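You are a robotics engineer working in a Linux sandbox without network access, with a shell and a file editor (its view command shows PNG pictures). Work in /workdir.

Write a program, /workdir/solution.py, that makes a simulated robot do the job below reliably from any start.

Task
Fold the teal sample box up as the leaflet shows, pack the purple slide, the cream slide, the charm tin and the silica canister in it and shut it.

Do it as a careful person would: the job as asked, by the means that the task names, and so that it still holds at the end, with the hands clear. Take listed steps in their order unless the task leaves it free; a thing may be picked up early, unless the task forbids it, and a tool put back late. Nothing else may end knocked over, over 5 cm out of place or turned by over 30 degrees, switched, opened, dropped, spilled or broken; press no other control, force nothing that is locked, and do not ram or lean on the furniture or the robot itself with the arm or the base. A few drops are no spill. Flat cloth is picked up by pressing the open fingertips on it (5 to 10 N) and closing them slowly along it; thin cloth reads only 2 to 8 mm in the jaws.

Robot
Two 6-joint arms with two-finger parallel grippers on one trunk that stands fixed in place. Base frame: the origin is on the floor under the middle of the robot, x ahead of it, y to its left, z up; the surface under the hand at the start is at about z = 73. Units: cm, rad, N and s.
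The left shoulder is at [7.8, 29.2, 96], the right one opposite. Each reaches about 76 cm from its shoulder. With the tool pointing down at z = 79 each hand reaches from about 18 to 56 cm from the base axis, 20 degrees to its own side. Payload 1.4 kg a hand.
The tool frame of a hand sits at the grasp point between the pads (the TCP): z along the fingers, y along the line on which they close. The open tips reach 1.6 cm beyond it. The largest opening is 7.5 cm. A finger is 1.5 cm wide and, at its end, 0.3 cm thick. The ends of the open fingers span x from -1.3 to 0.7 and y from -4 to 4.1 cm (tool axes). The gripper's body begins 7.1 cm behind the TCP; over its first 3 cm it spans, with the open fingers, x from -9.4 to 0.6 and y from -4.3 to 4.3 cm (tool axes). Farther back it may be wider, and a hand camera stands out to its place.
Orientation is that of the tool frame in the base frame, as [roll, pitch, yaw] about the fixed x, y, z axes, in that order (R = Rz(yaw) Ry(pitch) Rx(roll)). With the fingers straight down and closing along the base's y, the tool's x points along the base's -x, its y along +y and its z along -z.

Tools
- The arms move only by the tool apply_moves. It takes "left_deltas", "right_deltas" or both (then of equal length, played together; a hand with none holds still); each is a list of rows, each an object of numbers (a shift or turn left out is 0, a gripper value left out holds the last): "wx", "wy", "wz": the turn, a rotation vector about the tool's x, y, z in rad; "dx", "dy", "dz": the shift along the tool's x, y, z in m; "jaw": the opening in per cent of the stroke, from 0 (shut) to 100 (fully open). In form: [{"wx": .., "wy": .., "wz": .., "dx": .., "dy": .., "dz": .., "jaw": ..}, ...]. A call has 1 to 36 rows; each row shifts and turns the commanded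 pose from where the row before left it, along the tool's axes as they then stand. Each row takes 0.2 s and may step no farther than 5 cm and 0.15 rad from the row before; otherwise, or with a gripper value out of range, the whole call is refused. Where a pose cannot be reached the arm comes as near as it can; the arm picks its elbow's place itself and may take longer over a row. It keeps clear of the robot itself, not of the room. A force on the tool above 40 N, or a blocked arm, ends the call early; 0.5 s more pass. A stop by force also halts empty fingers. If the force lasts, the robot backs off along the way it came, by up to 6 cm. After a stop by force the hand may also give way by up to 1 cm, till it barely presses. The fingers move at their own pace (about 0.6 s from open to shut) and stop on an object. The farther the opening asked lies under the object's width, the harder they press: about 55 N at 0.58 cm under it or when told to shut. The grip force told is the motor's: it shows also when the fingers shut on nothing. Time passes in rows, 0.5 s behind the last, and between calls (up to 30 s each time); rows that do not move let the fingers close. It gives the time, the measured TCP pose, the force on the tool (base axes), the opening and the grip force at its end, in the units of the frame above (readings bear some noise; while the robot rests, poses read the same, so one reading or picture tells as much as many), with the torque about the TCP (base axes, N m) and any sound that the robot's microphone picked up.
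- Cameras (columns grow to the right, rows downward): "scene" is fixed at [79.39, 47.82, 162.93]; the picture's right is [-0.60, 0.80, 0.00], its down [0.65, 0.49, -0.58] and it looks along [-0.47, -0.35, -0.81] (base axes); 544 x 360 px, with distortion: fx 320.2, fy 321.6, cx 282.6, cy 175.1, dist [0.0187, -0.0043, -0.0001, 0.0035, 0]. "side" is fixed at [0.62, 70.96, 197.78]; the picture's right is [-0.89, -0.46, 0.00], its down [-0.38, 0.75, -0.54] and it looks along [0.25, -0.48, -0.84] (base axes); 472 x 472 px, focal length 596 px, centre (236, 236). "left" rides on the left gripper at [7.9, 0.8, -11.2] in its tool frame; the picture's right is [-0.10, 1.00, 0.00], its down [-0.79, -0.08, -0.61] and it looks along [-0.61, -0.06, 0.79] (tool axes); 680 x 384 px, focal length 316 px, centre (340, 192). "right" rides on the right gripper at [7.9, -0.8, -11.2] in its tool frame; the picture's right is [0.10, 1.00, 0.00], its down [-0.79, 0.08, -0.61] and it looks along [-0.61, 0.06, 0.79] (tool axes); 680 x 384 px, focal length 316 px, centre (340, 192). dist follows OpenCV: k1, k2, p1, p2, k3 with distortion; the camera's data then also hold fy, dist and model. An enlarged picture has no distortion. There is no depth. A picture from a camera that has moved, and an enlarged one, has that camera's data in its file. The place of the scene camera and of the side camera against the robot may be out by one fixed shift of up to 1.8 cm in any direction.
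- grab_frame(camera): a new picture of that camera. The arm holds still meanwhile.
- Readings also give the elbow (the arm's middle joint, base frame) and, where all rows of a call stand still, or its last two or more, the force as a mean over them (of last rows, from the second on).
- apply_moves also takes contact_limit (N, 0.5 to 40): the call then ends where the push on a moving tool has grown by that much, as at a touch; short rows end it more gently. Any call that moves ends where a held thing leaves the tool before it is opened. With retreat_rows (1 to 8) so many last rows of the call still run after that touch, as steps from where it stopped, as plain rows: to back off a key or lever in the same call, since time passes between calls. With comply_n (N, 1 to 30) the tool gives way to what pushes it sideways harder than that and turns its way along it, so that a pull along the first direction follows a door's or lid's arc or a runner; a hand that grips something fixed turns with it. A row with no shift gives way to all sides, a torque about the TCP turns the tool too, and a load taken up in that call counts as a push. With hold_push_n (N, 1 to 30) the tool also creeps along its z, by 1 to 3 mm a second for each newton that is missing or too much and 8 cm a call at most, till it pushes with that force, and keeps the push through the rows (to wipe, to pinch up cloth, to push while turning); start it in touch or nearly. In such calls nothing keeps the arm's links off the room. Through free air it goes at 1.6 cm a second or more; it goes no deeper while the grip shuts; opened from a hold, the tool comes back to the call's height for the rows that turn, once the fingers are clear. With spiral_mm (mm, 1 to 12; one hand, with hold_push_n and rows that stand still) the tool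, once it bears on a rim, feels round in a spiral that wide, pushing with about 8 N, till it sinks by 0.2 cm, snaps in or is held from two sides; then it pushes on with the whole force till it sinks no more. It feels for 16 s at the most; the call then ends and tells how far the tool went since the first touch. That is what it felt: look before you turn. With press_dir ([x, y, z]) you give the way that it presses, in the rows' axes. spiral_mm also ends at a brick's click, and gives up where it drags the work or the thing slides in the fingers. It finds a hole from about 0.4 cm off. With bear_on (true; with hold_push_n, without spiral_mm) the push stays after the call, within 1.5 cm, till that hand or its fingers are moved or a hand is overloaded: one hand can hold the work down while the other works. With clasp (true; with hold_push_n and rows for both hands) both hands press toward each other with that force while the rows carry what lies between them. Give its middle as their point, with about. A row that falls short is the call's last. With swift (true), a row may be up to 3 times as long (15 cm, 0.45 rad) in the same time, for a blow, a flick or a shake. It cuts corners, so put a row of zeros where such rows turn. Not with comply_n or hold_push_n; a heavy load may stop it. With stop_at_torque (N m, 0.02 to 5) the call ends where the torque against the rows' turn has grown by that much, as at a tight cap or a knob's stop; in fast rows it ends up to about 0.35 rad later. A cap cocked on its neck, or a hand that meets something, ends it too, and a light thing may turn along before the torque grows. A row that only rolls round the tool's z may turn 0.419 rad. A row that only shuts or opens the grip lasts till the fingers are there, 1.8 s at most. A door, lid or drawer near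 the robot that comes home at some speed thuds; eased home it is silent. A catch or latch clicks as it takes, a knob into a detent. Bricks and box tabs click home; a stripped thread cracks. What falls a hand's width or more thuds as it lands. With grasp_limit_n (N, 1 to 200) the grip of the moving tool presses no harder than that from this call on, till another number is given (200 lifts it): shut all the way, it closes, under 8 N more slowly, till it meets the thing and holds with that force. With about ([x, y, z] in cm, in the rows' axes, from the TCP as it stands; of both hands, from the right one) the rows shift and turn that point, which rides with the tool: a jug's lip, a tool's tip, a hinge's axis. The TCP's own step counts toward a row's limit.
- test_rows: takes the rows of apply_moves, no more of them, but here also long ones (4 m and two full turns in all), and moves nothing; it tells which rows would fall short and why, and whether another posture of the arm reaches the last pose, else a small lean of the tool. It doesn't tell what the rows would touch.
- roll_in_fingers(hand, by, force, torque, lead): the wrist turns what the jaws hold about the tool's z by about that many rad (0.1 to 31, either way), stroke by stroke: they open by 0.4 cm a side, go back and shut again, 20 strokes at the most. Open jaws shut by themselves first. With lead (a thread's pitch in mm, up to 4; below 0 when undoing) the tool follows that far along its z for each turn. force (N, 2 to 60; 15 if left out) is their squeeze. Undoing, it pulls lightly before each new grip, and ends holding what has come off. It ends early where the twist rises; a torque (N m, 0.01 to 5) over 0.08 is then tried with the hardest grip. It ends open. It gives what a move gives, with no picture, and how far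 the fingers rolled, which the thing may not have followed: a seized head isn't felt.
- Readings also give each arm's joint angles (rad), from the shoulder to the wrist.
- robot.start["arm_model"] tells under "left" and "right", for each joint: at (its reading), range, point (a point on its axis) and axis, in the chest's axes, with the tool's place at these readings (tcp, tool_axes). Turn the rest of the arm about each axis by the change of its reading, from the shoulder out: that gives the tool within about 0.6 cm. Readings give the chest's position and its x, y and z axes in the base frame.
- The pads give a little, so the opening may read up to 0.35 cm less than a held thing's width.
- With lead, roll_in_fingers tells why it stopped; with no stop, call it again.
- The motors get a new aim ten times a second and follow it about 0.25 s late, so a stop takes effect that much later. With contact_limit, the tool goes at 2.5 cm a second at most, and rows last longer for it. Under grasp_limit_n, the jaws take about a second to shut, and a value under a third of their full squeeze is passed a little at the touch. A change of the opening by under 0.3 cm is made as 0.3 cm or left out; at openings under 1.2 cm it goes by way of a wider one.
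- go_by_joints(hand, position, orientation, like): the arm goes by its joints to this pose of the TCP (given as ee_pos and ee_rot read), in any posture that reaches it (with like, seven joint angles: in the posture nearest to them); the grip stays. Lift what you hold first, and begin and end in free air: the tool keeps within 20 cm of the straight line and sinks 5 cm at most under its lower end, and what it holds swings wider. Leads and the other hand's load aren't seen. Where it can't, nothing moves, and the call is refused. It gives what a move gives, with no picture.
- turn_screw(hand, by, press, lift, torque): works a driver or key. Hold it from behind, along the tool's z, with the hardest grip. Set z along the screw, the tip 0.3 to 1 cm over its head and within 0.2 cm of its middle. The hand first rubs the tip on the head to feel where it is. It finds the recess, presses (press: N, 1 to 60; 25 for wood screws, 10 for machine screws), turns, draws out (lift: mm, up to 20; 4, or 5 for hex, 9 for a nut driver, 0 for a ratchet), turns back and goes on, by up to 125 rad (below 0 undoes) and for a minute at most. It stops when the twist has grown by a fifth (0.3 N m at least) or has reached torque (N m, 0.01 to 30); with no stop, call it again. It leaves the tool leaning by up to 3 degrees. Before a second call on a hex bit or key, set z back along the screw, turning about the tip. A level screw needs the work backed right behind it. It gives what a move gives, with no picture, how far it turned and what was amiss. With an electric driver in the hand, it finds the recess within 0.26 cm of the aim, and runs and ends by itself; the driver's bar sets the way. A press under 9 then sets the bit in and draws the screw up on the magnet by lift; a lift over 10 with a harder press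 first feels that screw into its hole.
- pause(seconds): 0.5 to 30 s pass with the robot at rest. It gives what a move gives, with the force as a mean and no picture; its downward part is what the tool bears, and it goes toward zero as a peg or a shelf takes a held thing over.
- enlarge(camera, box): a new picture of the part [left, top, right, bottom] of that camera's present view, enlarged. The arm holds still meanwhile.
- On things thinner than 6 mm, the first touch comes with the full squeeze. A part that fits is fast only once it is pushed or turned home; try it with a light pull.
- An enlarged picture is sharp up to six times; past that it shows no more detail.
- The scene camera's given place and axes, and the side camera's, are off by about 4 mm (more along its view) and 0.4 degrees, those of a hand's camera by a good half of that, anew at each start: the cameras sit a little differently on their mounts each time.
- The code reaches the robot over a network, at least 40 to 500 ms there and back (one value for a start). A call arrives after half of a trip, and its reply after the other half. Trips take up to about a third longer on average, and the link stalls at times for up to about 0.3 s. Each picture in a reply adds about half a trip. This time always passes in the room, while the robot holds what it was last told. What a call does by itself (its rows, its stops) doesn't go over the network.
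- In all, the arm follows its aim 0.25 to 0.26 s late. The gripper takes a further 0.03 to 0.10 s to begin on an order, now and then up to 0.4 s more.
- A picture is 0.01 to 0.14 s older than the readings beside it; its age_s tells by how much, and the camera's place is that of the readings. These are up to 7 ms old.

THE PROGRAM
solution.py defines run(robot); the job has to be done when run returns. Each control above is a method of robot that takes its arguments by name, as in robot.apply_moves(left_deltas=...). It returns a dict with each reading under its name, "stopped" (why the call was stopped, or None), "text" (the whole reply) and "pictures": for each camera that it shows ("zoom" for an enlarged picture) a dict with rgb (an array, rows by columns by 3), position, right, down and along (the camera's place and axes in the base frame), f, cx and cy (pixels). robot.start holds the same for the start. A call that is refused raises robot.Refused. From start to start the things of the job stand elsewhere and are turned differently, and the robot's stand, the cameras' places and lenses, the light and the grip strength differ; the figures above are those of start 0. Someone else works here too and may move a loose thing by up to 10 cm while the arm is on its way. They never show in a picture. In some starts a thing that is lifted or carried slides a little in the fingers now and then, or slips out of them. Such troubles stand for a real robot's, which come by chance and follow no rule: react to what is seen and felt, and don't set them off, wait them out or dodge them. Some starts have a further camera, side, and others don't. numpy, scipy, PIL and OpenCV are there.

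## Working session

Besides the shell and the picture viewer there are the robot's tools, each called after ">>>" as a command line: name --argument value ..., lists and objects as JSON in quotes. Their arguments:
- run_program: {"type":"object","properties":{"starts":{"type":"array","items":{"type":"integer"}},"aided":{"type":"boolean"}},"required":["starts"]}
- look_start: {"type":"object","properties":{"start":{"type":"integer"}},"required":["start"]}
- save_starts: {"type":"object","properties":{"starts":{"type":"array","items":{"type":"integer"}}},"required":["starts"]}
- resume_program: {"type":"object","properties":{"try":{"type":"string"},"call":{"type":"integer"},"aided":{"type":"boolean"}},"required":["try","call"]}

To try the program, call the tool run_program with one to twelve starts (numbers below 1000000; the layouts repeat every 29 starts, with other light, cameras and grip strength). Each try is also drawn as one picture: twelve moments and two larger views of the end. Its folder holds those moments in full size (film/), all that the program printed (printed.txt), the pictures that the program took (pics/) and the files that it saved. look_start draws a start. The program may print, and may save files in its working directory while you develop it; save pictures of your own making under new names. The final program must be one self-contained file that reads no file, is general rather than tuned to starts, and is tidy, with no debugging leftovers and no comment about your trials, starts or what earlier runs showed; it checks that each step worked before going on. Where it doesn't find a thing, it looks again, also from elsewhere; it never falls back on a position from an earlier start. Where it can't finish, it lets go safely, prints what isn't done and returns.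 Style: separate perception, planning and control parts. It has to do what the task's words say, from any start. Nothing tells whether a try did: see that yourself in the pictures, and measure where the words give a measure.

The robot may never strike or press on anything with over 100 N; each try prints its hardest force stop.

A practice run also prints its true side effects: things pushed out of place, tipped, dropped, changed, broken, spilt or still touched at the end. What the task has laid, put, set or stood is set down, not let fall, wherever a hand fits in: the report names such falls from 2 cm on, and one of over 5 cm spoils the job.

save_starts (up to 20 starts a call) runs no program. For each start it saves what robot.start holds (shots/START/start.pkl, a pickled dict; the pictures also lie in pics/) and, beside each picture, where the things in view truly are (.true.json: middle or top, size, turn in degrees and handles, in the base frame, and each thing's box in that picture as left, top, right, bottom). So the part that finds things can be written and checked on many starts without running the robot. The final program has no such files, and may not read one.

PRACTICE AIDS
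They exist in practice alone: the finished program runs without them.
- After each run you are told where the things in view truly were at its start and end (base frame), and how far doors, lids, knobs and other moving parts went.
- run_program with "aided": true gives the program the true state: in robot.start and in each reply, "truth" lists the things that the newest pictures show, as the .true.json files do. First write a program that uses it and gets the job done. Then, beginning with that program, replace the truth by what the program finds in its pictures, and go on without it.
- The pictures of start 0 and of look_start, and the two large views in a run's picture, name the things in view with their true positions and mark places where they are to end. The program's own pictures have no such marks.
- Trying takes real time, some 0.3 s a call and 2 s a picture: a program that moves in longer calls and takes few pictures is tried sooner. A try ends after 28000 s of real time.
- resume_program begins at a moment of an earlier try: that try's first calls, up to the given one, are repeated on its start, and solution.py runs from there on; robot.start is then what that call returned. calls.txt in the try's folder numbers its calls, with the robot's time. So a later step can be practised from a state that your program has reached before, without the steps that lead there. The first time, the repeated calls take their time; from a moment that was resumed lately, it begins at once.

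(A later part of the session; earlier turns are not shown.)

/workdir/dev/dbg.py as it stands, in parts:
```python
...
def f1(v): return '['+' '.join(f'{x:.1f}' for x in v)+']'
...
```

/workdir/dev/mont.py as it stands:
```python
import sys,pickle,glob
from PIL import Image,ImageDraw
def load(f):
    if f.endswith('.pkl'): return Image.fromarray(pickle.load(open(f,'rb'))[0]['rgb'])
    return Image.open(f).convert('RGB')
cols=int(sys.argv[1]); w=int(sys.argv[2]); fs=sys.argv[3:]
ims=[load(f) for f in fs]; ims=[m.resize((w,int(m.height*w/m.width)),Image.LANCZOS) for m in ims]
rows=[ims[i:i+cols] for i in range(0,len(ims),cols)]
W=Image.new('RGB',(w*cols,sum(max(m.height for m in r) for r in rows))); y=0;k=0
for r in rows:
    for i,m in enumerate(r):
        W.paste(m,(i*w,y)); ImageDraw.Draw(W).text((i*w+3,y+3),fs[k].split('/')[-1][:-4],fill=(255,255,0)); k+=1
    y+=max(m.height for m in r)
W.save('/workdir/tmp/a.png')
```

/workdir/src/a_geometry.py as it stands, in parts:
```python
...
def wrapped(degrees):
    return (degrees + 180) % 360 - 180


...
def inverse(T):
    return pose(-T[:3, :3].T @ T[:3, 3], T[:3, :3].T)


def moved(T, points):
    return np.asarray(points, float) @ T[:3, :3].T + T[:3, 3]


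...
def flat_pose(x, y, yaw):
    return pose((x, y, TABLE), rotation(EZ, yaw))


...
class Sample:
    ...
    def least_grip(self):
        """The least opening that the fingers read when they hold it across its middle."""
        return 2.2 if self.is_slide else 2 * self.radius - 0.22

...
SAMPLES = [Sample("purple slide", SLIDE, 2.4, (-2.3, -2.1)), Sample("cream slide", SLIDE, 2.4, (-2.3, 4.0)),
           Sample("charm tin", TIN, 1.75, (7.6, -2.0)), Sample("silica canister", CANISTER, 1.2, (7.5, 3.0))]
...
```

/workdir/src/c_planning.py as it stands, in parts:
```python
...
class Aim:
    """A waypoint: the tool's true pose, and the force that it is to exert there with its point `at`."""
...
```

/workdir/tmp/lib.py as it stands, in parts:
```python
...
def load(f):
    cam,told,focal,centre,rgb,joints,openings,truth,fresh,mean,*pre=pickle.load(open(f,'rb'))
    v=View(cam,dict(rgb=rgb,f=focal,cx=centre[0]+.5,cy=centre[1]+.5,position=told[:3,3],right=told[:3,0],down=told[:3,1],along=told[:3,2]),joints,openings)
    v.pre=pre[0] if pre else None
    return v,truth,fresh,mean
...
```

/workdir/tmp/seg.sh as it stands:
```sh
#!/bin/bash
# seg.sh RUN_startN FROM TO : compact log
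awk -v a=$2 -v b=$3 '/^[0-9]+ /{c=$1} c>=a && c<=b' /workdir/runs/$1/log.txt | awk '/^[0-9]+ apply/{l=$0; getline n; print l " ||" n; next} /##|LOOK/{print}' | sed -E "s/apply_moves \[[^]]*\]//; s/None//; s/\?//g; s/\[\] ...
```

>>> run_program --starts '[139,152,155,177,196,210]' --aided true

```text
start 139: the program ran to its end; ended at 1781 s after 608 calls; force stops 0; side effects: none; picture: runs/124_start139/film.png
truly, at the start (base frame, cm): teal sample box middle [43.0, -4.1, 73.1], turned 168.0 degrees; purple slide middle [38.1, 27.5, 75.2], turned 36.0 degrees; teal sample box inside top [42.9, -4.3, 73.3], turned 168.0 degrees; cream slide middle [56.9, 30.1, 75.2], turned 48.0 degrees; charm tin middle [42.2, -45.7, 74.1], turned 133.0 degrees; silica canister middle [68.3, -42.7, 74.5], turned 55.0 degrees; teal sample box right front ear middle [31.8, 8.7, 73.1], turned to -0.0 degrees (shut 90.0, open 0.0); teal sample box right side middle [29.7, -1.3, 73.1], turned to -0.0 degrees (shut 90.0, open 0.0); teal sample box lid middle [38.7, -24.4, 73.1], turned to -0.0 degrees (shut 90.0, open 0.0); teal sample box back wall middle [40.8, -14.5, 73.1], turned to -0.0 degrees (shut 90.0, open 0.0); teal sample box right lid wing middle [26.5, -22.2, 73.1], turned to 0.0 degrees (shut 90.0, open 0.0); teal sample box front wall middle [45.2, 6.3, 73.1], turned to -0.0 degrees (shut 90.0, open 0.0); teal sample box wall top middle [45.8, 9.5, 73.1], turned to -0.0 degrees (shut 90.0, open 0.0); teal sample box inner wall middle [46.5, 12.7, 73.1], turned to -0.0 degrees (shut 90.0, open 0.0); teal sample box right back ear middle [27.6, -11.4, 73.1], turned to 0.0 degrees (shut 90.0, open 0.0); teal sample box lid flap middle [36.8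, -33.8, 73.1], turned to -0.0 degrees (shut 90.0, open 0.0)
truly, at the end (base frame, cm): teal sample box middle [41.0, 8.7, 73.1], turned -174.0 degrees; teal sample box inside top [41.0, 8.5, 73.3], turned -174.0 degrees; cream slide middle [44.3, 5.2, 75.5], turned 91.0 degrees; charm tin middle [33.1, 10.1, 74.4], turned -149.0 degrees; silica canister middle [33.8, 5.1, 74.8], turned -155.0 degrees; teal sample box wall top middle [40.2, 16.0, 79.1], turned to 82.7 degrees (shut 90.0, open 0.0); teal sample box right front ear middle [32.5, 15.2, 76.1], turned to 89.6 degrees (shut 90.0, open 0.0); teal sample box front wall middle [40.2, 16.4, 76.1], turned to 89.6 degrees (shut 90.0, open 0.0); teal sample box inner wall middle [40.2, 15.7, 76.2], turned to 97.6 degrees (shut 90.0, open 0.0); teal sample box lid flap middle [40.3, 15.2, 75.9], turned to 84.0 degrees (shut 90.0, open 0.0); teal sample box left front ear middle [47.9, 16.8, 76.1], turned to 89.6 degrees (shut 90.0, open 0.0); gift tray middle [50.0, 55.0, 74.1], turned -90.0 degrees; teal sample box right side middle [30.3, 7.6, 76.1], turned to 89.7 degrees (shut 90.0, open 0.0); teal sample box right lid wing middle [31.0, 7.2, 76.5], turned to 94.4 degrees (shut 90.0, open 0.0); teal sample box lid middle [41.0, 8.0, 78.7], turned to 94.6 degrees (shut 90.0, open 0.0); folded teal t-shirt middle [56.3, 54.9, 74.4], turned -91.0 degrees
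truly, parts that move: teal sample box right front ear turns from 90 (shut) to 0 (open) degrees: -0 at the start, -13.1 to 172 on the way, 89.6 at the end; teal sample box right side turns from 90 (shut) to 0 (open) degrees: -0 at the start, -0 to 139.1 on the way, 89.7 at the end; teal sample box lid turns from 90 (shut) to 0 (open) degrees: -0 at the start, -0.8 to 94.6 on the way, 94.6 at the end; teal sample box back wall turns from 90 (shut) to 0 (open) degrees: -0 at the start, -0.8 to 90.5 on the way, 88 at the end; teal sample box right lid wing turns from 90 (shut) to 0 (open) degrees: 0 at the start, 0 to 172 on the way, 94.4 at the end; teal sample box front wall turns from 90 (shut) to 0 (open) degrees: -0 at the start, -2.8 to 90.6 on the way, 89.6 at the end; teal sample box wall top turns from 90 (shut) to 0 (open) degrees: -0 at the start, -0.1 to 93.3 on the way, 82.7 at the end; teal sample box inner wall turns from 90 (shut) to 0 (open) degrees: -0 at the start, -0 to 109.4 on the way, 97.6 at the end
0 c29 [24.0 -66.6 -3.5]
1 c58 purp>table crea>table
2 c182 box s-=7 s-=90 box s+=10 s+=86x2
3 c271 fe+=96 be+=93 fe-=95 be-=92
4 c352 inner=7 box front=43 front=90 front=90
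5 c499 w-=14x2 w-=95 box w+=11x2 w+=93 flap=10 flap=52 back=31
6 c515 purp>box
7 c530 crea>box
8 c548 char>box
9 c566 sili>box
10 c603 lid=87 lid=83
END [41.0 8.7 -174.0] front=90 top=83 inner=98 back=88? lid=95 flap=84 s+=90 s-=90? fe+=90 fe-=90 be+=90? be-=90? w+=94 w-=93? purp[-2.9 -2.7 2.5] crea[-2.9 3.8 2.5] char[7.7 -2.2 1.4] sili[7.5 2.8 1.8]

start 152: the program ran to its end; ended at 1949 s after 655 calls; force stops 0; side effects: none; picture: runs/124_start152/film.png
truly, at the start (base frame, cm): teal sample box middle [51.7, 7.7, 73.1], turned 160.0 degrees; purple slide middle [67.0, 48.1, 75.2], turned -82.0 degrees; teal sample box inside top [51.6, 7.5, 73.3], turned 160.0 degrees; cream slide middle [45.1, 38.8, 75.2], turned 104.0 degrees; charm tin middle [68.0, -30.0, 74.1], turned -22.0 degrees; silica canister middle [55.0, -36.5, 74.5], turned -144.0 degrees; teal sample box right side middle [38.9, 12.2, 73.1], turned to 0.0 degrees (shut 90.0, open 0.0); teal sample box right front ear middle [42.3, 21.9, 73.1], turned to -0.0 degrees (shut 90.0, open 0.0); teal sample box right back ear middle [35.4, 2.6, 73.1], turned to 0.0 degrees (shut 90.0, open 0.0); teal sample box lid flap middle [41.5, -20.9, 73.1], turned to -0.0 degrees (shut 90.0, open 0.0); teal sample box right lid wing middle [32.9, -8.0, 73.1], turned to 0.0 degrees (shut 90.0, open 0.0); teal sample box front wall middle [55.2, 17.7, 73.1], turned to -0.0 degrees (shut 90.0, open 0.0); teal sample box back wall middle [48.1, -2.3, 73.1], turned to -0.0 degrees (shut 90.0, open 0.0); teal sample box wall top middle [56.3, 20.8, 73.1], turned to -0.0 degrees (shut 90.0, open 0.0); teal sample box inner wall middle [57.4, 23.8, 73.1], turned to -0.0 degrees (shut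 90.0, open 0.0); teal sample box lid middle [44.7, -11.8, 73.1], turned to 0.0 degrees (shut 90.0, open 0.0)
truly, at the end (base frame, cm): teal sample box middle [46.7, 6.6, 73.1], turned -180.0 degrees; purple slide middle [50.7, 8.5, 76.3], turned -97.0 degrees; teal sample box inside top [46.7, 6.4, 73.3], turned -180.0 degrees; cream slide middle [48.8, 2.4, 75.5], turned 88.0 degrees; charm tin middle [39.3, 9.0, 74.4], turned 114.0 degrees; teal sample box right front ear middle [38.9, 13.9, 76.1], turned to 89.6 degrees (shut 90.0, open 0.0); teal sample box wall top middle [46.7, 13.9, 79.1], turned to 81.9 degrees (shut 90.0, open 0.0); teal sample box front wall middle [46.7, 14.3, 76.1], turned to 89.6 degrees (shut 90.0, open 0.0); teal sample box lid flap middle [46.7, 13.1, 77.2], turned to 90.0 degrees (shut 90.0, open 0.0); teal sample box inner wall middle [46.7, 13.6, 76.2], turned to 97.4 degrees (shut 90.0, open 0.0); teal sample box right lid wing middle [36.6, 6.2, 77.2], turned to 93.2 degrees (shut 90.0, open 0.0); teal sample box right side middle [36.0, 6.5, 76.1], turned to 89.1 degrees (shut 90.0, open 0.0); teal sample box lid middle [46.7, 5.9, 79.4], turned to 89.5 degrees (shut 90.0, open 0.0); teal sample box left front ear middle [54.4, 14.0, 76.1], turned to 89.6 degrees (shut 90.0, open 0.0); teal sample box right back ear middle [39.0, -0.8, 76.1], turned to 89.4 degrees (shut 90.0, open 0.0); teal sample box left lid wing middle [56.7, 6.4, 77.2], turned to 94.5 degrees (shut 90.0, open 0.0)
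truly, parts that move: teal sample box right side turns from 90 (shut) to 0 (open) degrees: 0 at the start, 0 to 149.9 on the way, 89.1 at the end; teal sample box right front ear turns from 90 (shut) to 0 (open) degrees: -0 at the start, -38.8 to 172 on the way, 89.6 at the end; teal sample box right back ear turns from 90 (shut) to 0 (open) degrees: 0 at the start, -39.1 to 172 on the way, 89.4 at the end; teal sample box lid flap turns from 90 (shut) to 0 (open) degrees: -0 at the start, -0 to 107.5 on the way, 90 at the end; teal sample box right lid wing turns from 90 (shut) to 0 (open) degrees: 0 at the start, 0 to 172 on the way, 93.2 at the end; teal sample box front wall turns from 90 (shut) to 0 (open) degrees: -0 at the start, -0.2 to 90.7 on the way, 89.6 at the end; teal sample box back wall turns from 90 (shut) to 0 (open) degrees: -0 at the start, -0.2 to 90.5 on the way, 87.7 at the end; teal sample box wall top turns from 90 (shut) to 0 (open) degrees: -0 at the start, -0.1 to 84.2 on the way, 81.9 at the end
0 c29 [32.8 -45.4 1.0]
1 c46 crea>table
2 c187 boxx2 s-=12x2 s-=89 box s+=15 s+=88x2
3 c274 fe+=95 be+=96 fe-=95 be-=93
4 c339 inner=8 front=43 front=90 front=90
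5 c505 box w-=14 !out of reach w-=97x2 box w+=8 w+=93 flap=13 flap=52 back=32
6 c525 purp>box
7 c541 crea>box
8 c562 char>box
9 c579 sili>box
10 c650 lid=86 lid=88x4
END [46.7 6.6 -180.0] front=90 top=82 inner=97 back=88? lid=90 flap=90 s+=89 s-=90? fe+=90 fe-=90 be+=89 be-=90? w+=93 w-=94? purp[-4.0 -1.9 3.3]t11 crea[-2.1 4.2 2.5] char[7.4 -2.4 1.4] sili[7.0 2.5 1.8]

start 155: the program ran to its end; ended at 1995 s after 613 calls; force stops 0; side effects: none; picture: runs/124_start155/film.png
truly, at the start (base frame, cm): teal sample box middle [48.9, 4.9, 73.1], turned 149.0 degrees; purple slide middle [50.3, 50.3, 75.2], turned 180.0 degrees; teal sample box inside top [48.8, 4.8, 73.3], turned 149.0 degrees; cream slide middle [69.5, 48.5, 75.2], turned 176.0 degrees; charm tin middle [50.1, -29.1, 74.1], turned 100.0 degrees; silica canister middle [57.1, -25.5, 74.5], turned 60.0 degrees; teal sample box right lid wing middle [27.4, -6.8, 73.1], turned to 0.0 degrees (shut 90.0, open 0.0); teal sample box lid middle [38.3, -12.9, 73.1], turned to -0.0 degrees (shut 90.0, open 0.0); teal sample box right front ear middle [42.5, 20.7, 73.1], turned to -0.0 degrees (shut 90.0, open 0.0); teal sample box right back ear middle [32.0, 3.1, 73.1], turned to 0.0 degrees (shut 90.0, open 0.0); teal sample box right side middle [37.2, 11.9, 73.1], turned to 0.0 degrees (shut 90.0, open 0.0); teal sample box back wall middle [43.5, -4.2, 73.1], turned to -0.0 degrees (shut 90.0, open 0.0); teal sample box lid flap middle [33.4, -21.1, 73.1], turned to -0.0 degrees (shut 90.0, open 0.0); teal sample box left lid wing middle [48.8, -19.5, 73.1], turned to 0.0 degrees (shut 90.0, open 0.0); teal sample box left back ear middle [55.3, -10.8, 73.1], turned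 to 0.0 degrees (shut 90.0, open 0.0); teal sample box front wall middle [54.4, 14.1, 73.1], turned to -0.0 degrees (shut 90.0, open 0.0)
truly, at the end (base frame, cm): teal sample box middle [43.1, 8.9, 73.1], turned -179.0 degrees; purple slide middle [45.6, 11.0, 75.5], turned 92.0 degrees; teal sample box inside top [43.1, 8.7, 73.3], turned -179.0 degrees; cream slide middle [45.5, 4.5, 75.5], turned 89.0 degrees; charm tin middle [35.7, 10.6, 74.4], turned 144.0 degrees; silica canister middle [36.0, 5.8, 74.8], turned 60.0 degrees; teal sample box right front ear middle [35.3, 16.1, 76.1], turned to 89.6 degrees (shut 90.0, open 0.0); teal sample box wall top middle [43.0, 16.3, 79.1], turned to 85.8 degrees (shut 90.0, open 0.0); teal sample box front wall middle [43.0, 16.6, 76.1], turned to 89.5 degrees (shut 90.0, open 0.0); teal sample box inner wall middle [43.0, 15.9, 76.2], turned to 93.5 degrees (shut 90.0, open 0.0); teal sample box lid flap middle [43.0, 15.4, 75.9], turned to 85.2 degrees (shut 90.0, open 0.0); teal sample box right side middle [32.5, 8.7, 76.1], turned to 89.7 degrees (shut 90.0, open 0.0); teal sample box right lid wing middle [33.1, 8.2, 76.5], turned to 94.8 degrees (shut 90.0, open 0.0); teal sample box left front ear middle [50.6, 16.4, 76.0], turned to 89.6 degrees (shut 90.0, open 0.0); teal sample box lid middle [43.1, 8.2, 78.7], turned to 94.6 degrees (shut 90.0, open 0.0); teal sample box right back ear middle [35.6, 1.4, 76.1], turned to 89.5 degrees (shut 90.0, open 0.0)
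truly, parts that move: teal sample box right lid wing turns from 90 (shut) to 0 (open) degrees: 0 at the start, 0 to 172 on the way, 94.8 at the end; teal sample box lid turns from 90 (shut) to 0 (open) degrees: -0 at the start, -0.6 to 94.6 on the way, 94.6 at the end; teal sample box right front ear turns from 90 (shut) to 0 (open) degrees: -0 at the start, -33.2 to 172 on the way, 89.6 at the end; teal sample box right back ear turns from 90 (shut) to 0 (open) degrees: 0 at the start, -33.6 to 172 on the way, 89.5 at the end; teal sample box right side turns from 90 (shut) to 0 (open) degrees: 0 at the start, 0 to 147.8 on the way, 89.7 at the end; teal sample box back wall turns from 90 (shut) to 0 (open) degrees: -0 at the start, -0.1 to 90.4 on the way, 88 at the end; teal sample box lid flap turns from 90 (shut) to 0 (open) degrees: -0 at the start, -0 to 108.3 on the way, 85.2 at the end; teal sample box left lid wing turns from 90 (shut) to 0 (open) degrees: 0 at the start, 0 to 172 on the way, 94.5 at the end
0 c29 [26.7 -46.5 -1.0]
1 c63 char>table sili>table
2 c206 boxx2 s-=8 box s-=91 box s+=13 s+=88x2
3 c295 fe+=96 be+=95 fe-=96 be-=95
4 c359 inner=7 front=45 front=89 front=89
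5 c472 w-=14 w-=95 w+=7 w+=95 flap=10 flap=55 back=32
6 c489 purp>box
7 c538 crea>box (no way) crea>table crea>table crea>box
8 c555 char>box
9 c571 sili>box
10 c608 lid=84 lid=82
END [43.1 8.9 -179.0] front=90 top=86 inner=94 back=88? lid=95 flap=85 s+=90 s-=91? fe+=90 fe-=90 be+=90 be-=90? w+=95 w-=94? purp[-2.5 -2.1 2.5] crea[-2.3 4.4 2.5] char[7.4 -1.8 1.4] sili[7.2 3.0 1.8]

start 177: the program ran to its end; ended at 1866 s after 646 calls; force stops 1, the hardest at 40 N; side effects: none; picture: runs/124_start177/film.png
truly, at the start (base frame, cm): teal sample box middle [34.2, -10.7, 73.1], turned 26.0 degrees; purple slide middle [32.2, 28.2, 75.2], turned 69.0 degrees; teal sample box inside top [34.1, -10.6, 73.3], turned 26.0 degrees; cream slide middle [51.5, 25.4, 75.2], turned -46.0 degrees; charm tin middle [25.0, -33.8, 74.1], turned 148.0 degrees; silica canister middle [42.8, -41.1, 74.5], turned 19.0 degrees; teal sample box back wall middle [29.6, -1.2, 73.1], turned to -0.0 degrees (shut 90.0, open 0.0); teal sample box lid middle [25.2, 7.9, 73.1], turned to -0.0 degrees (shut 90.0, open 0.0); teal sample box left lid wing middle [13.8, 2.9, 73.1], turned to 0.0 degrees (shut 90.0, open 0.0); teal sample box left back ear middle [17.5, -7.4, 73.1], turned to 0.0 degrees (shut 90.0, open 0.0); teal sample box right lid wing middle [36.3, 13.6, 73.1], turned to 0.0 degrees (shut 90.0, open 0.0); teal sample box right back ear middle [42.0, 4.4, 73.1], turned to 0.0 degrees (shut 90.0, open 0.0); teal sample box lid flap middle [21.0, 16.6, 73.1], turned to 0.0 degrees (shut 90.0, open 0.0); teal sample box left side middle [21.9, -16.6, 73.1], turned to 0.0 degrees (shut 90.0, open 0.0); teal sample box right side middle [46.4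, -4.9, 73.1], turned to -0.0 degrees (shut 90.0, open 0.0); teal sample box left front ear middle [26.4, -25.9, 73.1], turned to -0.0 degrees (shut 90.0, open 0.0)
truly, at the end (base frame, cm): teal sample box middle [41.4, -8.7, 73.1], turned -3.0 degrees; purple slide middle [42.1, -11.1, 75.5], turned 87.0 degrees; teal sample box inside top [41.5, -8.5, 73.3], turned -3.0 degrees; cream slide middle [44.4, -4.5, 75.5], turned -96.0 degrees; charm tin middle [33.6, -10.0, 74.4], turned -152.0 degrees; silica canister middle [34.3, -4.0, 74.8], turned 28.0 degrees; teal sample box wall top middle [41.0, -16.0, 79.1], turned to 83.5 degrees (shut 90.0, open 0.0); teal sample box left front ear middle [33.3, -15.6, 76.1], turned to 89.6 degrees (shut 90.0, open 0.0); teal sample box front wall middle [41.0, -16.4, 76.1], turned to 89.6 degrees (shut 90.0, open 0.0); teal sample box inner wall middle [41.0, -15.6, 76.2], turned to 95.7 degrees (shut 90.0, open 0.0); teal sample box lid flap middle [41.1, -15.2, 75.9], turned to 85.2 degrees (shut 90.0, open 0.0); gift tray middle [40.0, 60.0, 74.1], turned -90.0 degrees; teal sample box right front ear middle [48.7, -16.5, 76.1], turned to 89.6 degrees (shut 90.0, open 0.0); teal sample box left side middle [30.8, -8.1, 76.1], turned to 89.7 degrees (shut 90.0, open 0.0); teal sample box left lid wing middle [31.4, -7.6, 76.5], turned to 93.7 degrees (shut 90.0, open 0.0); teal sample box lid middle [41.5, -8.0, 78.7], turned to 94.6 degrees (shut 90.0, open 0.0)
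truly, parts that move: teal sample box back wall turns from 90 (shut) to 0 (open) degrees: -0 at the start, -0.9 to 90.5 on the way, 88 at the end; teal sample box lid turns from 90 (shut) to 0 (open) degrees: -0 at the start, -0.9 to 94.6 on the way, 94.6 at the end; teal sample box left lid wing turns from 90 (shut) to 0 (open) degrees: 0 at the start, 0 to 172 on the way, 93.7 at the end; teal sample box left back ear turns from 90 (shut) to 0 (open) degrees: 0 at the start, -13.4 to 172 on the way, 89.6 at the end; teal sample box right lid wing turns from 90 (shut) to 0 (open) degrees: 0 at the start, 0 to 172 on the way, 94.9 at the end; teal sample box right back ear turns from 90 (shut) to 0 (open) degrees: 0 at the start, -36.8 to 172 on the way, 89.5 at the end; teal sample box lid flap turns from 90 (shut) to 0 (open) degrees: 0 at the start, 0 to 103.6 on the way, 85.2 at the end; teal sample box left side turns from 90 (shut) to 0 (open) degrees: 0 at the start, 0 to 138.7 on the way, 89.7 at the end
0 c29 [19.5 -60.5 0.0]
1 c63 purp>table crea>table
2 c227 boxx2 !stopped in row 11 (right hand): the arm was blocked (hand on s+=14x2 s+=88 box !stopped in row 4 (right hand): the force on the tool passed  s-=12x2 s-=87x2
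3 c316 fe-=95 be-=96 fe+=94 be+=92
4 c399 inner=7 front=44 s-=87 front=89 front=89
5 c526 w+=12 w+=96 w-=16x2 w-=93 flap=12 flap=54 back=32
6 c544 purp>box
7 c562 crea>box
8 c577 char>box
9 c596 sili>box
10 c641 lid=89 lid=83
END [41.4 -8.7 -3.0] front=90 top=84 inner=96 back=88? lid=95 flap=85 s+=90? s-=90 fe+=90 fe-=90 be+=90? be-=90? w+=95? w-=94 purp[0.8 -2.4 2.5] crea[2.8 4.4 2.5] char[-7.7 -1.7 1.4] sili[-7.3 4.3 1.8]

start 196: the program ran to its end; ended at 1875 s after 610 calls; force stops 1, the hardest at 40 N; side effects: none; picture: runs/124_start196/film.png
truly, at the start (base frame, cm): teal sample box middle [32.4, 10.3, 73.1], turned 6.0 degrees; purple slide middle [30.4, 54.1, 75.2], turned 112.0 degrees; teal sample box inside top [32.4, 10.5, 73.3], turned 6.0 degrees; cream slide middle [53.0, 49.6, 75.2], turned 173.0 degrees; charm tin middle [44.8, -23.5, 74.1], turned -149.0 degrees; silica canister middle [51.3, -32.7, 74.5], turned -132.0 degrees; teal sample box back wall middle [31.3, 20.9, 73.1], turned to -0.0 degrees (shut 90.0, open 0.0); teal sample box lid middle [30.2, 30.9, 73.1], turned to 0.0 degrees (shut 90.0, open 0.0); teal sample box right back ear middle [44.8, 22.0, 73.1], turned to 0.0 degrees (shut 90.0, open 0.0); teal sample box right lid wing middle [42.5, 32.6, 73.1], turned to 0.0 degrees (shut 90.0, open 0.0); teal sample box left back ear middle [17.8, 19.1, 73.1], turned to 0.0 degrees (shut 90.0, open 0.0); teal sample box left lid wing middle [17.8, 30.0, 73.1], turned to 0.0 degrees (shut 90.0, open 0.0); teal sample box lid flap middle [29.2, 40.5, 73.1], turned to -0.0 degrees (shut 90.0, open 0.0); teal sample box right side middle [45.9, 11.8, 73.1], turned to 0.0 degrees (shut 90.0, open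 0.0); teal sample box left side middle [18.8, 8.9, 73.1], turned to -0.0 degrees (shut 90.0, open 0.0); teal sample box front wall middle [33.5, -0.2, 73.1], turned to -0.0 degrees (shut 90.0, open 0.0)
truly, at the end (base frame, cm): teal sample box middle [41.8, -7.6, 73.1], turned 0.0 degrees; purple slide middle [43.1, -9.2, 75.5], turned 92.0 degrees; charm tin middle [34.5, -10.4, 74.4], turned 150.0 degrees; teal sample box wall top middle [41.8, -15.0, 79.1], turned to 84.0 degrees (shut 90.0, open 0.0); teal sample box left front ear middle [34.1, -15.0, 76.1], turned to 89.6 degrees (shut 90.0, open 0.0); teal sample box front wall middle [41.8, -15.3, 76.1], turned to 89.6 degrees (shut 90.0, open 0.0); teal sample box inner wall middle [41.8, -14.6, 76.2], turned to 95.3 degrees (shut 90.0, open 0.0); teal sample box lid flap middle [41.8, -14.1, 75.9], turned to 85.2 degrees (shut 90.0, open 0.0); teal sample box left side middle [31.1, -7.7, 76.1], turned to 89.7 degrees (shut 90.0, open 0.0); teal sample box right front ear middle [49.6, -14.9, 76.1], turned to 89.6 degrees (shut 90.0, open 0.0); teal sample box left lid wing middle [31.7, -7.2, 76.5], turned to 93.2 degrees (shut 90.0, open 0.0); teal sample box lid middle [41.8, -6.9, 78.7], turned to 94.6 degrees (shut 90.0, open 0.0); teal sample box right lid wing middle [51.8, -7.1, 76.5], turned to 94.3 degrees (shut 90.0, open 0.0); teal sample box right side middle [52.5, -7.6, 76.1], turned to 89.7 degrees (shut 90.0, open 0.0); teal sample box back wall middle [41.8, 0.1, 76.1], turned to 88.0 degrees (shut 90.0, open 0.0)
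truly, parts that move: teal sample box back wall turns from 90 (shut) to 0 (open) degrees: -0 at the start, -0.1 to 90.4 on the way, 88 at the end; teal sample box lid turns from 90 (shut) to 0 (open) degrees: 0 at the start, -1 to 94.6 on the way, 94.6 at the end; teal sample box right back ear turns from 90 (shut) to 0 (open) degrees: 0 at the start, -36.6 to 163.4 on the way, 89.5 at the end; teal sample box right lid wing turns from 90 (shut) to 0 (open) degrees: 0 at the start, 0 to 172 on the way, 94.3 at the end; teal sample box left back ear turns from 90 (shut) to 0 (open) degrees: 0 at the start, -10.2 to 172 on the way, 89.8 at the end; teal sample box left lid wing turns from 90 (shut) to 0 (open) degrees: 0 at the start, 0 to 172 on the way, 93.2 at the end; teal sample box lid flap turns from 90 (shut) to 0 (open) degrees: -0 at the start, -0 to 105.3 on the way, 85.2 at the end; teal sample box right side turns from 90 (shut) to 0 (open) degrees: 0 at the start, 0 to 150.3 on the way, 89.7 at the end
0 c29 [18.8 -46.2 1.0]
1 c46 char>table
2 c182 !stopped in row 30 (right hand): the force on the tool passed boxx2 s+=8 s+=88 box s-=23 s-=85x2
3 c286 fe-=95 be-=94 fe+=95 box be+=89
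4 c352 inner=6 front=42 front=89 front=89
5 c500 w+=9 w+=95 box w-=12x2 w-=94 flap=9x2 flap=55 back=31
6 c518 purp>box
7 c535 crea>box
8 c551 char>box
9 c567 sili>box
10 c605 lid=88 lid=86
END [41.8 -7.6 0.0] front=90 top=84 inner=95 back=88? lid=95 flap=85 s+=90? s-=90 fe+=90 fe-=90 be+=90? be-=90 w+=94? w-=93 purp[1.3 -1.6 2.5] crea[3.0 4.2 2.5] char[-7.3 -2.8 1.4] sili[-7.4 3.4 1.8]

start 210: the program ran to its end; ended at 1644 s after 527 calls; force stops 0; side effects: none; picture: runs/124_start210/film.png
truly, at the start (base frame, cm): teal sample box middle [51.7, 7.7, 73.1], turned 160.0 degrees; purple slide middle [67.0, 48.1, 75.2], turned -82.0 degrees; teal sample box inside top [51.6, 7.5, 73.3], turned 160.0 degrees; cream slide middle [45.1, 38.8, 75.2], turned 104.0 degrees; charm tin middle [68.0, -30.0, 74.1], turned -22.0 degrees; silica canister middle [55.0, -36.5, 74.5], turned -144.0 degrees; teal sample box right side middle [38.9, 12.2, 73.1], turned to 0.0 degrees (shut 90.0, open 0.0); teal sample box right front ear middle [42.3, 21.9, 73.1], turned to -0.0 degrees (shut 90.0, open 0.0); teal sample box right back ear middle [35.4, 2.6, 73.1], turned to 0.0 degrees (shut 90.0, open 0.0); teal sample box lid flap middle [41.5, -20.9, 73.1], turned to -0.0 degrees (shut 90.0, open 0.0); teal sample box right lid wing middle [32.9, -8.0, 73.1], turned to 0.0 degrees (shut 90.0, open 0.0); teal sample box front wall middle [55.2, 17.7, 73.1], turned to -0.0 degrees (shut 90.0, open 0.0); teal sample box back wall middle [48.1, -2.3, 73.1], turned to -0.0 degrees (shut 90.0, open 0.0); teal sample box wall top middle [56.3, 20.8, 73.1], turned to -0.0 degrees (shut 90.0, open 0.0); teal sample box inner wall middle [57.4, 23.8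, 73.1], turned to -0.0 degrees (shut 90.0, open 0.0); teal sample box lid middle [44.7, -11.8, 73.1], turned to 0.0 degrees (shut 90.0, open 0.0)
truly, at the end (base frame, cm): teal sample box middle [47.5, 8.5, 73.1], turned 179.0 degrees; purple slide middle [49.2, 9.7, 75.5], turned -94.0 degrees; teal sample box inside top [47.5, 8.3, 73.3], turned 179.0 degrees; cream slide middle [44.2, 47.3, 75.2], turned 29.0 degrees; charm tin middle [68.0, -30.0, 74.1], turned -22.0 degrees; silica canister middle [55.0, -36.5, 74.5], turned -144.0 degrees; teal sample box lid flap middle [47.1, -17.6, 84.7], turned to 55.2 degrees (shut 90.0, open 0.0); teal sample box right front ear middle [40.0, 15.9, 76.1], turned to 89.6 degrees (shut 90.0, open 0.0); teal sample box wall top middle [47.7, 15.8, 79.1], turned to 83.0 degrees (shut 90.0, open 0.0); teal sample box right lid wing middle [37.2, -10.0, 81.2], turned to 94.9 degrees (shut 90.0, open 0.0); teal sample box front wall middle [47.7, 16.1, 76.1], turned to 89.6 degrees (shut 90.0, open 0.0); teal sample box inner wall middle [47.7, 15.4, 76.2], turned to 96.3 degrees (shut 90.0, open 0.0); teal sample box right side middle [36.9, 8.6, 76.1], turned to 90.2 degrees (shut 90.0, open 0.0); teal sample box lid middle [47.2, -10.9, 79.1], turned to -0.9 degrees (shut 90.0, open 0.0); teal sample box left front ear middle [55.4, 15.7, 76.1], turned to 89.6 degrees (shut 90.0, open 0.0); teal sample box left lid wing middle [57.2, -10.3, 81.2], turned to 96.1 degrees (shut 90.0, open 0.0)
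truly, parts that move: teal sample box right side turns from 90 (shut) to 0 (open) degrees: 0 at the start, 0 to 151.8 on the way, 90.2 at the end; teal sample box right front ear turns from 90 (shut) to 0 (open) degrees: -0 at the start, -44.5 to 172 on the way, 89.6 at the end; teal sample box right back ear turns from 90 (shut) to 0 (open) degrees: 0 at the start, -44.9 to 172 on the way, 94.8 at the end; teal sample box lid flap turns from 90 (shut) to 0 (open) degrees: -0 at the start, -0 to 104.4 on the way, 55.2 at the end; teal sample box right lid wing turns from 90 (shut) to 0 (open) degrees: 0 at the start, 0 to 172 on the way, 94.9 at the end; teal sample box front wall turns from 90 (shut) to 0 (open) degrees: -0 at the start, -0.2 to 90.6 on the way, 89.6 at the end; teal sample box back wall turns from 90 (shut) to 0 (open) degrees: -0 at the start, -0.2 to 31 on the way, 27.4 at the end; teal sample box wall top turns from 90 (shut) to 0 (open) degrees: -0 at the start, -0.1 to 95.8 on the way, 83 at the end
0 c29 [32.8 -45.4 1.0]
1 c46 crea>table
2 c173 boxx2 s-=9 s-=90 box s+=13 s+=88x2
3 c272 fe+=96 be+=97 box fe-=96 be-=95
4 c336 inner=6 front=44 front=89 front=88
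5 c469 !stopped in row 10 (right hand): the arm was blocked (hand on w-=13 w-=97 box w+=10 w+=94 flap=13 flap=55 back=31
6 c498 purp>box purp>box
FAIL packing the cream slide 522 a hand cannot get there crea>box (no way) crea>table crea>box (no way) [47.5 8.5 179.0] front=90 top=83 inner=96 back=27? lid=-1 flap=55 s+=90? s-=90? fe+=90 fe-=90 be+=95? be-=94? w+=95 w-=96?
```

```bash
cd /workdir
W=200 tmp/seg.sh 124_start152 505 525 | grep -v "^[0-9]* \[" ; W=200 tmp/seg.sh 124_start152 517 522 | grep  "^[0-9]* \["; echo; W=200 tmp/seg.sh 124_start210 469 525 | grep -v "^[0-9]* \[\|LOOK"; python dev/mont.py 2 680 $(ls runs/124_start152/v5[12]*.jpg | head -3) runs/124_start152/v541*.jpg
```

```text
505 LOOK right 0.91 n201 err[-1.2 0.9 0.9] 
505 STEP packing the purple slide
509 LOOK left -1.00 n0 err[-1.2 0.9 0.9] 
509 SIGHT purple slide [65.0 49.4 -80.1] [67.0 48.1 75.2 -82.0 0.0]
509 CARRY purple slide [65.0 49.4 -80.1] True
512 LOOK left -1.00 n0 err[-1.2 0.9 0.9] 
512 SIGHT purple slide [67.0 48.1 75.2 -82.0 0.0]
512 GRASP left m=-0.90 p=[63.0 49.1 74.7] z=[0.58 0.10 -0.81] x=[-0.80 -0.14 -0.59]
515 HELD True 3.2
515 BEGIN left m=-0.74 p=[-0.3 -2.1 1.7] z=[-0.59 0.00 -0.81] x=[0.81 -0.00 -0.59]
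517 LOOK left 0.88 n126 err[-1.3 0.9 0.9] 
521 LOOK left 0.75 n82 err[-1.4 0.2 1.7] back32/28
521 SIGHT purple slide [49.8 8.7 75.5 -94.0 0.0]
525 LOOK right 0.94 n151 err[-1.5 0.4 1.7] 
525 SIGHT purple slide [48.9 9.7 265.8] [49.8 8.7 75.5 -94.0 0.0]
525 STEP packing the cream slide
518 [47.7 6.9 178.0]  w+=93 w-=96 || l gap 0.6 1d F[-0.8 1.9 -1.2] w6.37 | r gap 0.3 1d F[0.8 0.0 0.8] w7.46
520 [47.7 6.9 178.0]  w+=93 w-=96 || l gap 0.3 1d F[0.1 0.1 1.3] w7.49 | r gap 0.3 0d F[1.0 -0.1 0.1] w7.46
522 [47.7 6.9 178.0]  w+=93 w-=96 || l gap 0.4 0d F[2.3 -0.0 1.1] w7.49 | r gap 0.3 0d F[0.6 -0.1 0.2] w7.46

469 STEP packing the purple slide
473 SIGHT purple slide [65.1 49.3 -79.9] [67.0 48.1 75.2 -82.0 0.0]
473 CARRY purple slide [65.1 49.3 -79.9] True
477 SIGHT purple slide [64.0 49.5 -79.7] [67.0 48.1 75.2 -82.0 0.0]
477 GRASP left m=-0.90 p=[62.0 49.1 74.7] z=[0.58 0.10 -0.81] x=[-0.80 -0.14 -0.59]
480 HELD True 3.07
480 BEGIN left m=-0.72 p=[-0.3 -2.1 1.7] z=[-0.59 0.00 -0.81] x=[0.81 -0.00 -0.59]
486 SIGHT purple slide [49.4 10.7 -86.6] [50.8 10.0 75.5 -90.0 0.0]
486 CARRY purple slide [49.4 10.7 -86.6] True
489 SIGHT purple slide [49.6 10.6 -88.6] [50.8 10.0 75.5 -90.0 0.0]
489 GRASP left m=-1.12 p=[47.8 10.6 74.8] z=[0.17 0.00 -0.98] x=[-0.98 -0.02 -0.17]
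492 HELD True 3.36
492 BEGIN left m=-0.11 p=[-0.5 -2.1 1.8] z=[-0.17 0.00 -0.98] x=[0.98 -0.00 -0.17]
498 SIGHT purple slide [47.8 10.2 -91.1] [49.2 9.7 75.5 -94.0 0.0]
498 STEP packing the cream slide
501 SIGHT cream slide [44.7 45.4 91.9] [46.8 44.3 75.2 90.0 0.0]
501 CARRY cream slide [44.7 45.4 91.9] True
505 SIGHT cream slide [44.8 45.4 91.7] [46.8 44.3 75.2 90.0 0.0]
508 SIGHT cream slide [44.8 45.4 91.7] [46.8 44.3 75.2 90.0 0.0]
508 CARRY cream slide [44.8 45.4 91.7] False
511 SIGHT cream slide [44.7 45.3 91.5] [46.8 44.3 75.2 90.0 0.0]
511 GRASP left m=0.00 p=[45.5 45.3 74.7] z=[0.00 0.00 -1.00] x=[-1.00 -0.03 0.00]
514 HELD True 3.19
519 SIGHT cream slide [41.7 48.3 31.5] [44.2 47.3 75.2 29.0 0.0]
522 SIGHT cream slide [41.7 48.2 392.6] [44.2 47.3 75.2 29.0 0.0]
522 CARRY cream slide [41.7 48.2 392.6] True
```

View /workdir/tmp/a.png

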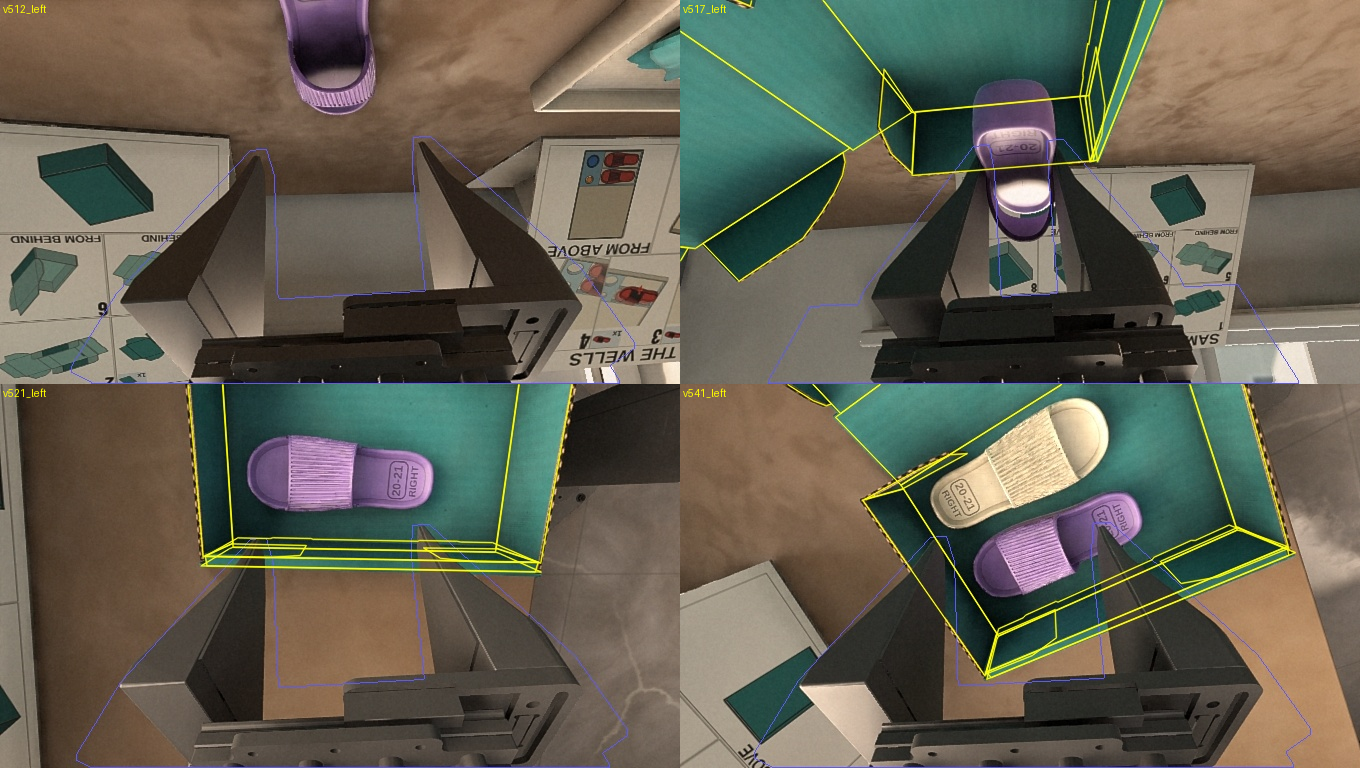

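```bash
cd /workdir; cat > tmp/trace.py <<'E'
exec(open('/workdir/tmp/lib.py').read())
run,a=sys.argv[1],int(sys.argv[2]); last=None
for f in sorted(glob.glob(f'/workdir/runs/{run}/v*.vw')):
    n=int(f.split('/v')[-1][:3])
    if n<a: continue
    T,fr=pickle.load(open(f,'rb'))[7:9]; bx=T['box']; B=inverse(flat_pose(*bx['centre'][:2],bx['yaw']))
    l=f1([*bx['centre'][:2],bx['yaw']])+' '+' '.join(f"{s.name[:4]}{f1(moved(B,T[s.name]['centre']))}{int(wrapped(T[s.name]['yaw']-bx['yaw'])) if s.is_slide else ''}t{T[s.name]['tilt']}" for s in SAMPLES if s.name in fr and np.linalg.norm(moved(B,T[s.name]['centre'])[:2])<14)
    if l!=last: print(n,l)
    last=l
E
python tmp/trace.py 124_start152 520;  W=200 tmp/seg.sh 124_start152 579 625 | cut -c1-200
```

```text
521 [47.7 6.9 178.0] purp[-2.0 -1.9 2.5]88t0
537 [47.7 6.9 178.0] purp[-2.0 -1.9 2.5]88t0 crea[-1.6 4.6 11.2]-89t1
541 [47.7 6.7 178.0] purp[-2.0 -2.0 2.5]88t0 crea[-1.9 4.2 2.5]-92t0
557 [47.7 6.7 178.0] purp[-2.0 -2.0 2.5]88t0 crea[-1.9 4.2 2.5]-92t0 char[7.9 -1.7 9.8]t1
562 [46.7 6.6 -180.0] purp[-3.8 -2.1 2.5]81t0 crea[-2.0 4.2 2.5]-92t0 char[7.4 -2.3 1.4]t0
574 [46.7 6.6 -180.0] purp[-3.8 -2.1 2.5]81t0 crea[-2.0 4.2 2.5]-92t0 char[7.4 -2.3 1.4]t0 sili[7.5 3.1 10.7]t1
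579 [46.7 6.5 -179.0] purp[-3.7 -2.1 2.5]80t0 crea[-1.9 4.2 2.5]-93t0 char[7.4 -2.4 1.4]t0 sili[7.0 2.4 1.8]t0
607 [46.7 6.6 -180.0] purp[-3.8 -2.1 2.7]82t3 crea[-2.1 4.2 2.5]-92t0 char[7.4 -2.4 1.4]t0 sili[7.0 2.5 1.8]t0
616 [46.7 6.6 -180.0] purp[-4.0 -1.9 3.4]83t11 crea[-2.1 4.2 2.5]-92t0 char[7.4 -2.4 1.4]t0 sili[7.0 2.5 1.8]t0
626 [46.7 6.6 -180.0] purp[-4.0 -1.9 3.3]83t11 crea[-2.1 4.2 2.5]-92t0 char[7.4 -2.4 1.4]t0 sili[7.0 2.5 1.8]t0
636 [46.7 6.6 -180.0] purp[-4.0 -1.9 3.4]83t11 crea[-2.1 4.2 2.5]-92t0 char[7.4 -2.4 1.4]t0 sili[7.0 2.5 1.8]t0
646 [46.7 6.6 -180.0] purp[-4.0 -1.9 3.3]83t11 crea[-2.1 4.2 2.5]-92t0 char[7.4 -2.4 1.4]t0 sili[7.0 2.5 1.8]t0
579 LOOK left 0.91 n116 err[-1.3 0.8 0.3] 
579 SIGHT silica canister [38.5 4.5 0.0] [39.7 4.0 74.8 -52.0 0.0]
579 STEP shutting the box
579 TRY the flap is not tucked in ('lid',) 1
580 [46.7 6.5 -179.0]  w+=93 w-=96 || l gap 0.2 1d F[2.9 -0.2 0.9] w7.49 | r gap 0.5 0d F[0.9 0.5 -0.0] w7.49
581 [46.7 6.5 -179.0]  w+=93 w-=96 || l gap 0.2 1d F[1.2 -0.0 0.3] w7.49 | r gap 0.5 0d F[1.1 -0.1 0.6] w0.0
582 BEGIN left m=0.00 p=[0.0 -8.1 7.7] z=[0.00 0.50 -0.87] x=[-0.00 0.87 0.50]
583 [46.7 6.5 -179.0]  w+=93 w-=96 || l gap 0.5 1d F[0.4 0.2 1.3] w0.0 | r gap 0.5 0d F[1.1 0.2 0.3] w0.0
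584 LOOK left 0.97 n118 err[-1.3 0.7 0.3] 
585 [46.7 6.5 -179.0]  w+=93 w-=96 || l gap 4.8 9d F[-0.2 0.7 10.5] w0.0 | r gap 0.5 0d F[0.8 0.4 0.8] w0.0
585 BEGIN right m=0.00 p=[-0.0 26.5 5.4] z=[0.00 -0.78 -0.62] x=[1.00 0.00 0.00]
586 [46.7 6.5 -179.0]  w+=93 w-=96 || l gap 4.8 9d F[0.1 0.3 11.1] w0.0 | r gap 0.3 0d F[-4.8 1.2 -0.1] w0.0
587 LOOK right 0.97 n179 err[-1.3 0.7 0.3] 
588 [46.7 6.5 -179.0]  w+=93 w-=96 || l gap 4.8 9d F[-0.9 0.6 10.2] w0.0 | r gap 1.4 1d F[-5.1 -2.6 2.3] w0.0
589 [46.7 6.5 -179.0]  w+=93 w-=96 || l gap 4.8 9d F[0.0 0.7 11.0] w0.0 | r gap 1.9 2d F[3.5 -0.3 2.1] w0.0
590 [46.7 6.5 -179.0]  w+=93 w-=96 || l gap 0.7 1d F[-1.3 -0.8 -1.3] w0.0 | r gap 1.8 2d F[-0.6 -0.5 2.5] w0.0
591 [46.7 6.5 -179.0]  w+=93 w-=96 || l gap 0.5 1d F[-1.1 -0.5 -0.7] w5.78 | r gap 1.8 2d F[-0.1 -0.8 2.9] w0.0
593 [46.7 6.5 -179.0]  w+=93 w-=96 || l gap 0.3 0d F[1.6 -0.7 0.8] w5.78 | r gap 1.8 2d F[-0.7 -1.1 2.5] w0.0
594 [46.7 6.5 -179.0]  w+=93 w-=96 || l gap 0.4 1d F[-3.5 2.1 -1.2] w5.78 | r gap 1.8 2d F[0.2 -1.2 2.5] w0.0
595 LOOK left 0.88 n72 err[-1.3 0.8 0.3] 
596 [46.7 6.5 -179.0]  w+=93 w-=96 || l gap 0.5 1d F[1.4 -1.3 0.3] w5.78 | r gap 1.6 2d F[-5.9 -2.6 2.2] w0.0
597 [46.7 6.6 -179.0]  w+=93 w-=96 || l gap 0.5 1d F[2.2 -0.7 1.3] w5.78 | r gap 0.3 0d F[-2.2 -0.8 1.1] w0.0
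598 stopped in row 25 (left hand): the held thing left the tool; the commanded pose is now the measured one [46.7 6.6 -180.0]  w+=93 w-=96 || l gap 2.6 11d F[0.0 1.2 1.1] w5.05 | r gap 0.7 1d F[0.6 0.
599 [46.7 6.6 -180.0]  w+=93 w-=96 || l gap 0.9 1d F[1.3 2.4 2.5] w5.05 | r gap 0.7 2d F[4.2 -0.1 -1.6] w0.0
600 stopped in row 13 (left hand): the held thing left the tool; the commanded pose is now the measured one [46.7 6.6 -180.0]  w+=93 w-=96 || l gap 7.5 5d F[1.6 -0.1 0.0] w5.02 | r gap 0.4 0d F[-0.2 -
601 [46.7 6.6 -180.0]  w+=93 w-=96 || l gap 0.9 1d F[-2.9 1.1 1.9] w5.02 | r gap 0.2 0d F[-1.9 0.0 -0.4] w0.0
602 [46.7 6.6 -180.0]  w+=93 w-=95 || l gap 0.6 1d F[-2.8 0.4 -3.1] w7.0 | r gap 0.2 0d F[-1.2 -0.4 -0.3] w0.0
603 [46.7 6.6 -180.0]  w+=93 w-=95 || l gap 0.6 1d F[-0.7 0.2 -1.1] w7.0 | r gap 0.5 0d F[-1.3 -0.2 -0.4] w0.0
604 [46.7 6.6 -180.0]  w+=93 w-=95 || l gap 0.6 1d F[-0.0 0.2 -0.5] w7.0 | r gap 0.1 1d F[2.0 0.1 0.9] w7.46
606 [46.7 6.6 -180.0]  w+=93 w-=95 || l gap 0.2 1d F[0.3 -0.1 0.8] w7.49 | r gap 0.1 1d F[1.4 -0.0 0.6] w7.46
607 LOOK left 0.87 n231 err[-1.4 0.8 1.5] 
607 TRY the lid is not down ('lid',) 1
608 BEGIN left m=0.00 p=[-0.0 -3.0 7.8] z=[0.00 0.00 -1.00] x=[-0.00 -1.00 0.00]
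609 [46.7 6.6 -180.0]  w+=93 w-=95 || l gap 0.5 1d F[2.0 -1.4 0.4] w1.95 | r gap 0.1 1d F[1.4 0.0 0.3] w7.46
610 LOOK left 0.91 n227 err[-1.3 0.8 1.4] flap78/92
611 [46.7 6.6 -180.0]  w+=93 w-=95 || l gap 0.7 1d F[0.2 0.3 -0.1] w1.95 | r gap 0.1 1d F[0.2 -0.7 0.9] w7.46
612 [46.7 6.6 -180.0]  w+=93 w-=95 || l gap 0.7 1d F[-0.3 0.1 -1.4] w1.95 | r gap 0.1 1d F[1.4 -0.5 0.1] w7.46
613 [46.7 6.6 -180.0]  w+=93 w-=95 || l gap 0.3 1d F[1.4 -0.2 0.3] w7.49 | r gap 0.1 1d F[0.9 -0.1 0.3] w7.46
615 [46.7 6.6 -180.0]  w+=93 w-=95 || l gap 0.3 1d F[0.1 -0.1 -0.6] w7.49 | r gap 0.4 1d F[-4.6 -2.5 -1.4] w7.46
616 LOOK right 0.93 n235 err[-1.2 1.0 1.6] flap78/90 be+94/89 be-93/90
616 TRY the lid is not down ('lid',) 2
617 [46.7 6.6 -180.0]  w+=93 w-=95 || l gap 0.2 1d F[0.1 -0.1 -0.1] w7.49 | r gap 0.3 1d F[2.5 -0.1 1.0] w7.46
618 BEGIN left m=-0.25 p=[0.0 -2.9 7.9] z=[0.00 0.26 -0.97] x=[-0.00 -0.97 -0.26]
619 [46.7 6.6 -180.0]  w+=93 w-=95 || l gap 0.3 1d F[-3.7 1.6 -0.4] w2.05 | r gap 0.3 1d F[1.1 -0.1 0.2] w7.46
620 LOOK left 0.74 n105 err[-1.3 0.9 1.6] flap78/90
621 [46.7 6.6 -180.0]  w+=93 w-=94 || l gap 0.7 1d F[-0.2 0.0 -0.4] w2.05 | r gap 0.2 1d F[0.7 -0.5 0.0] w7.46
622 [46.7 6.6 -180.0]  w+=93 w-=94 || l gap 0.7 1d F[0.0 0.3 -0.4] w2.05 | r gap 0.2 1d F[0.6 0.2 0.6] w7.46
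623 [46.7 6.6 -180.0]  w+=93 w-=94 || l gap 0.1 1d F[2.2 0.5 0.2] w7.46 | r gap 0.2 1d F[1.1 0.0 0.4] w7.46
625 [46.7 6.6 -180.0]  w+=93 w-=94 || l gap 0.1 1d F[1.3 0.0 0.1] w7.46 | r gap 0.5 1d F[-4.0 -2.2 -1.1] w7.46
```

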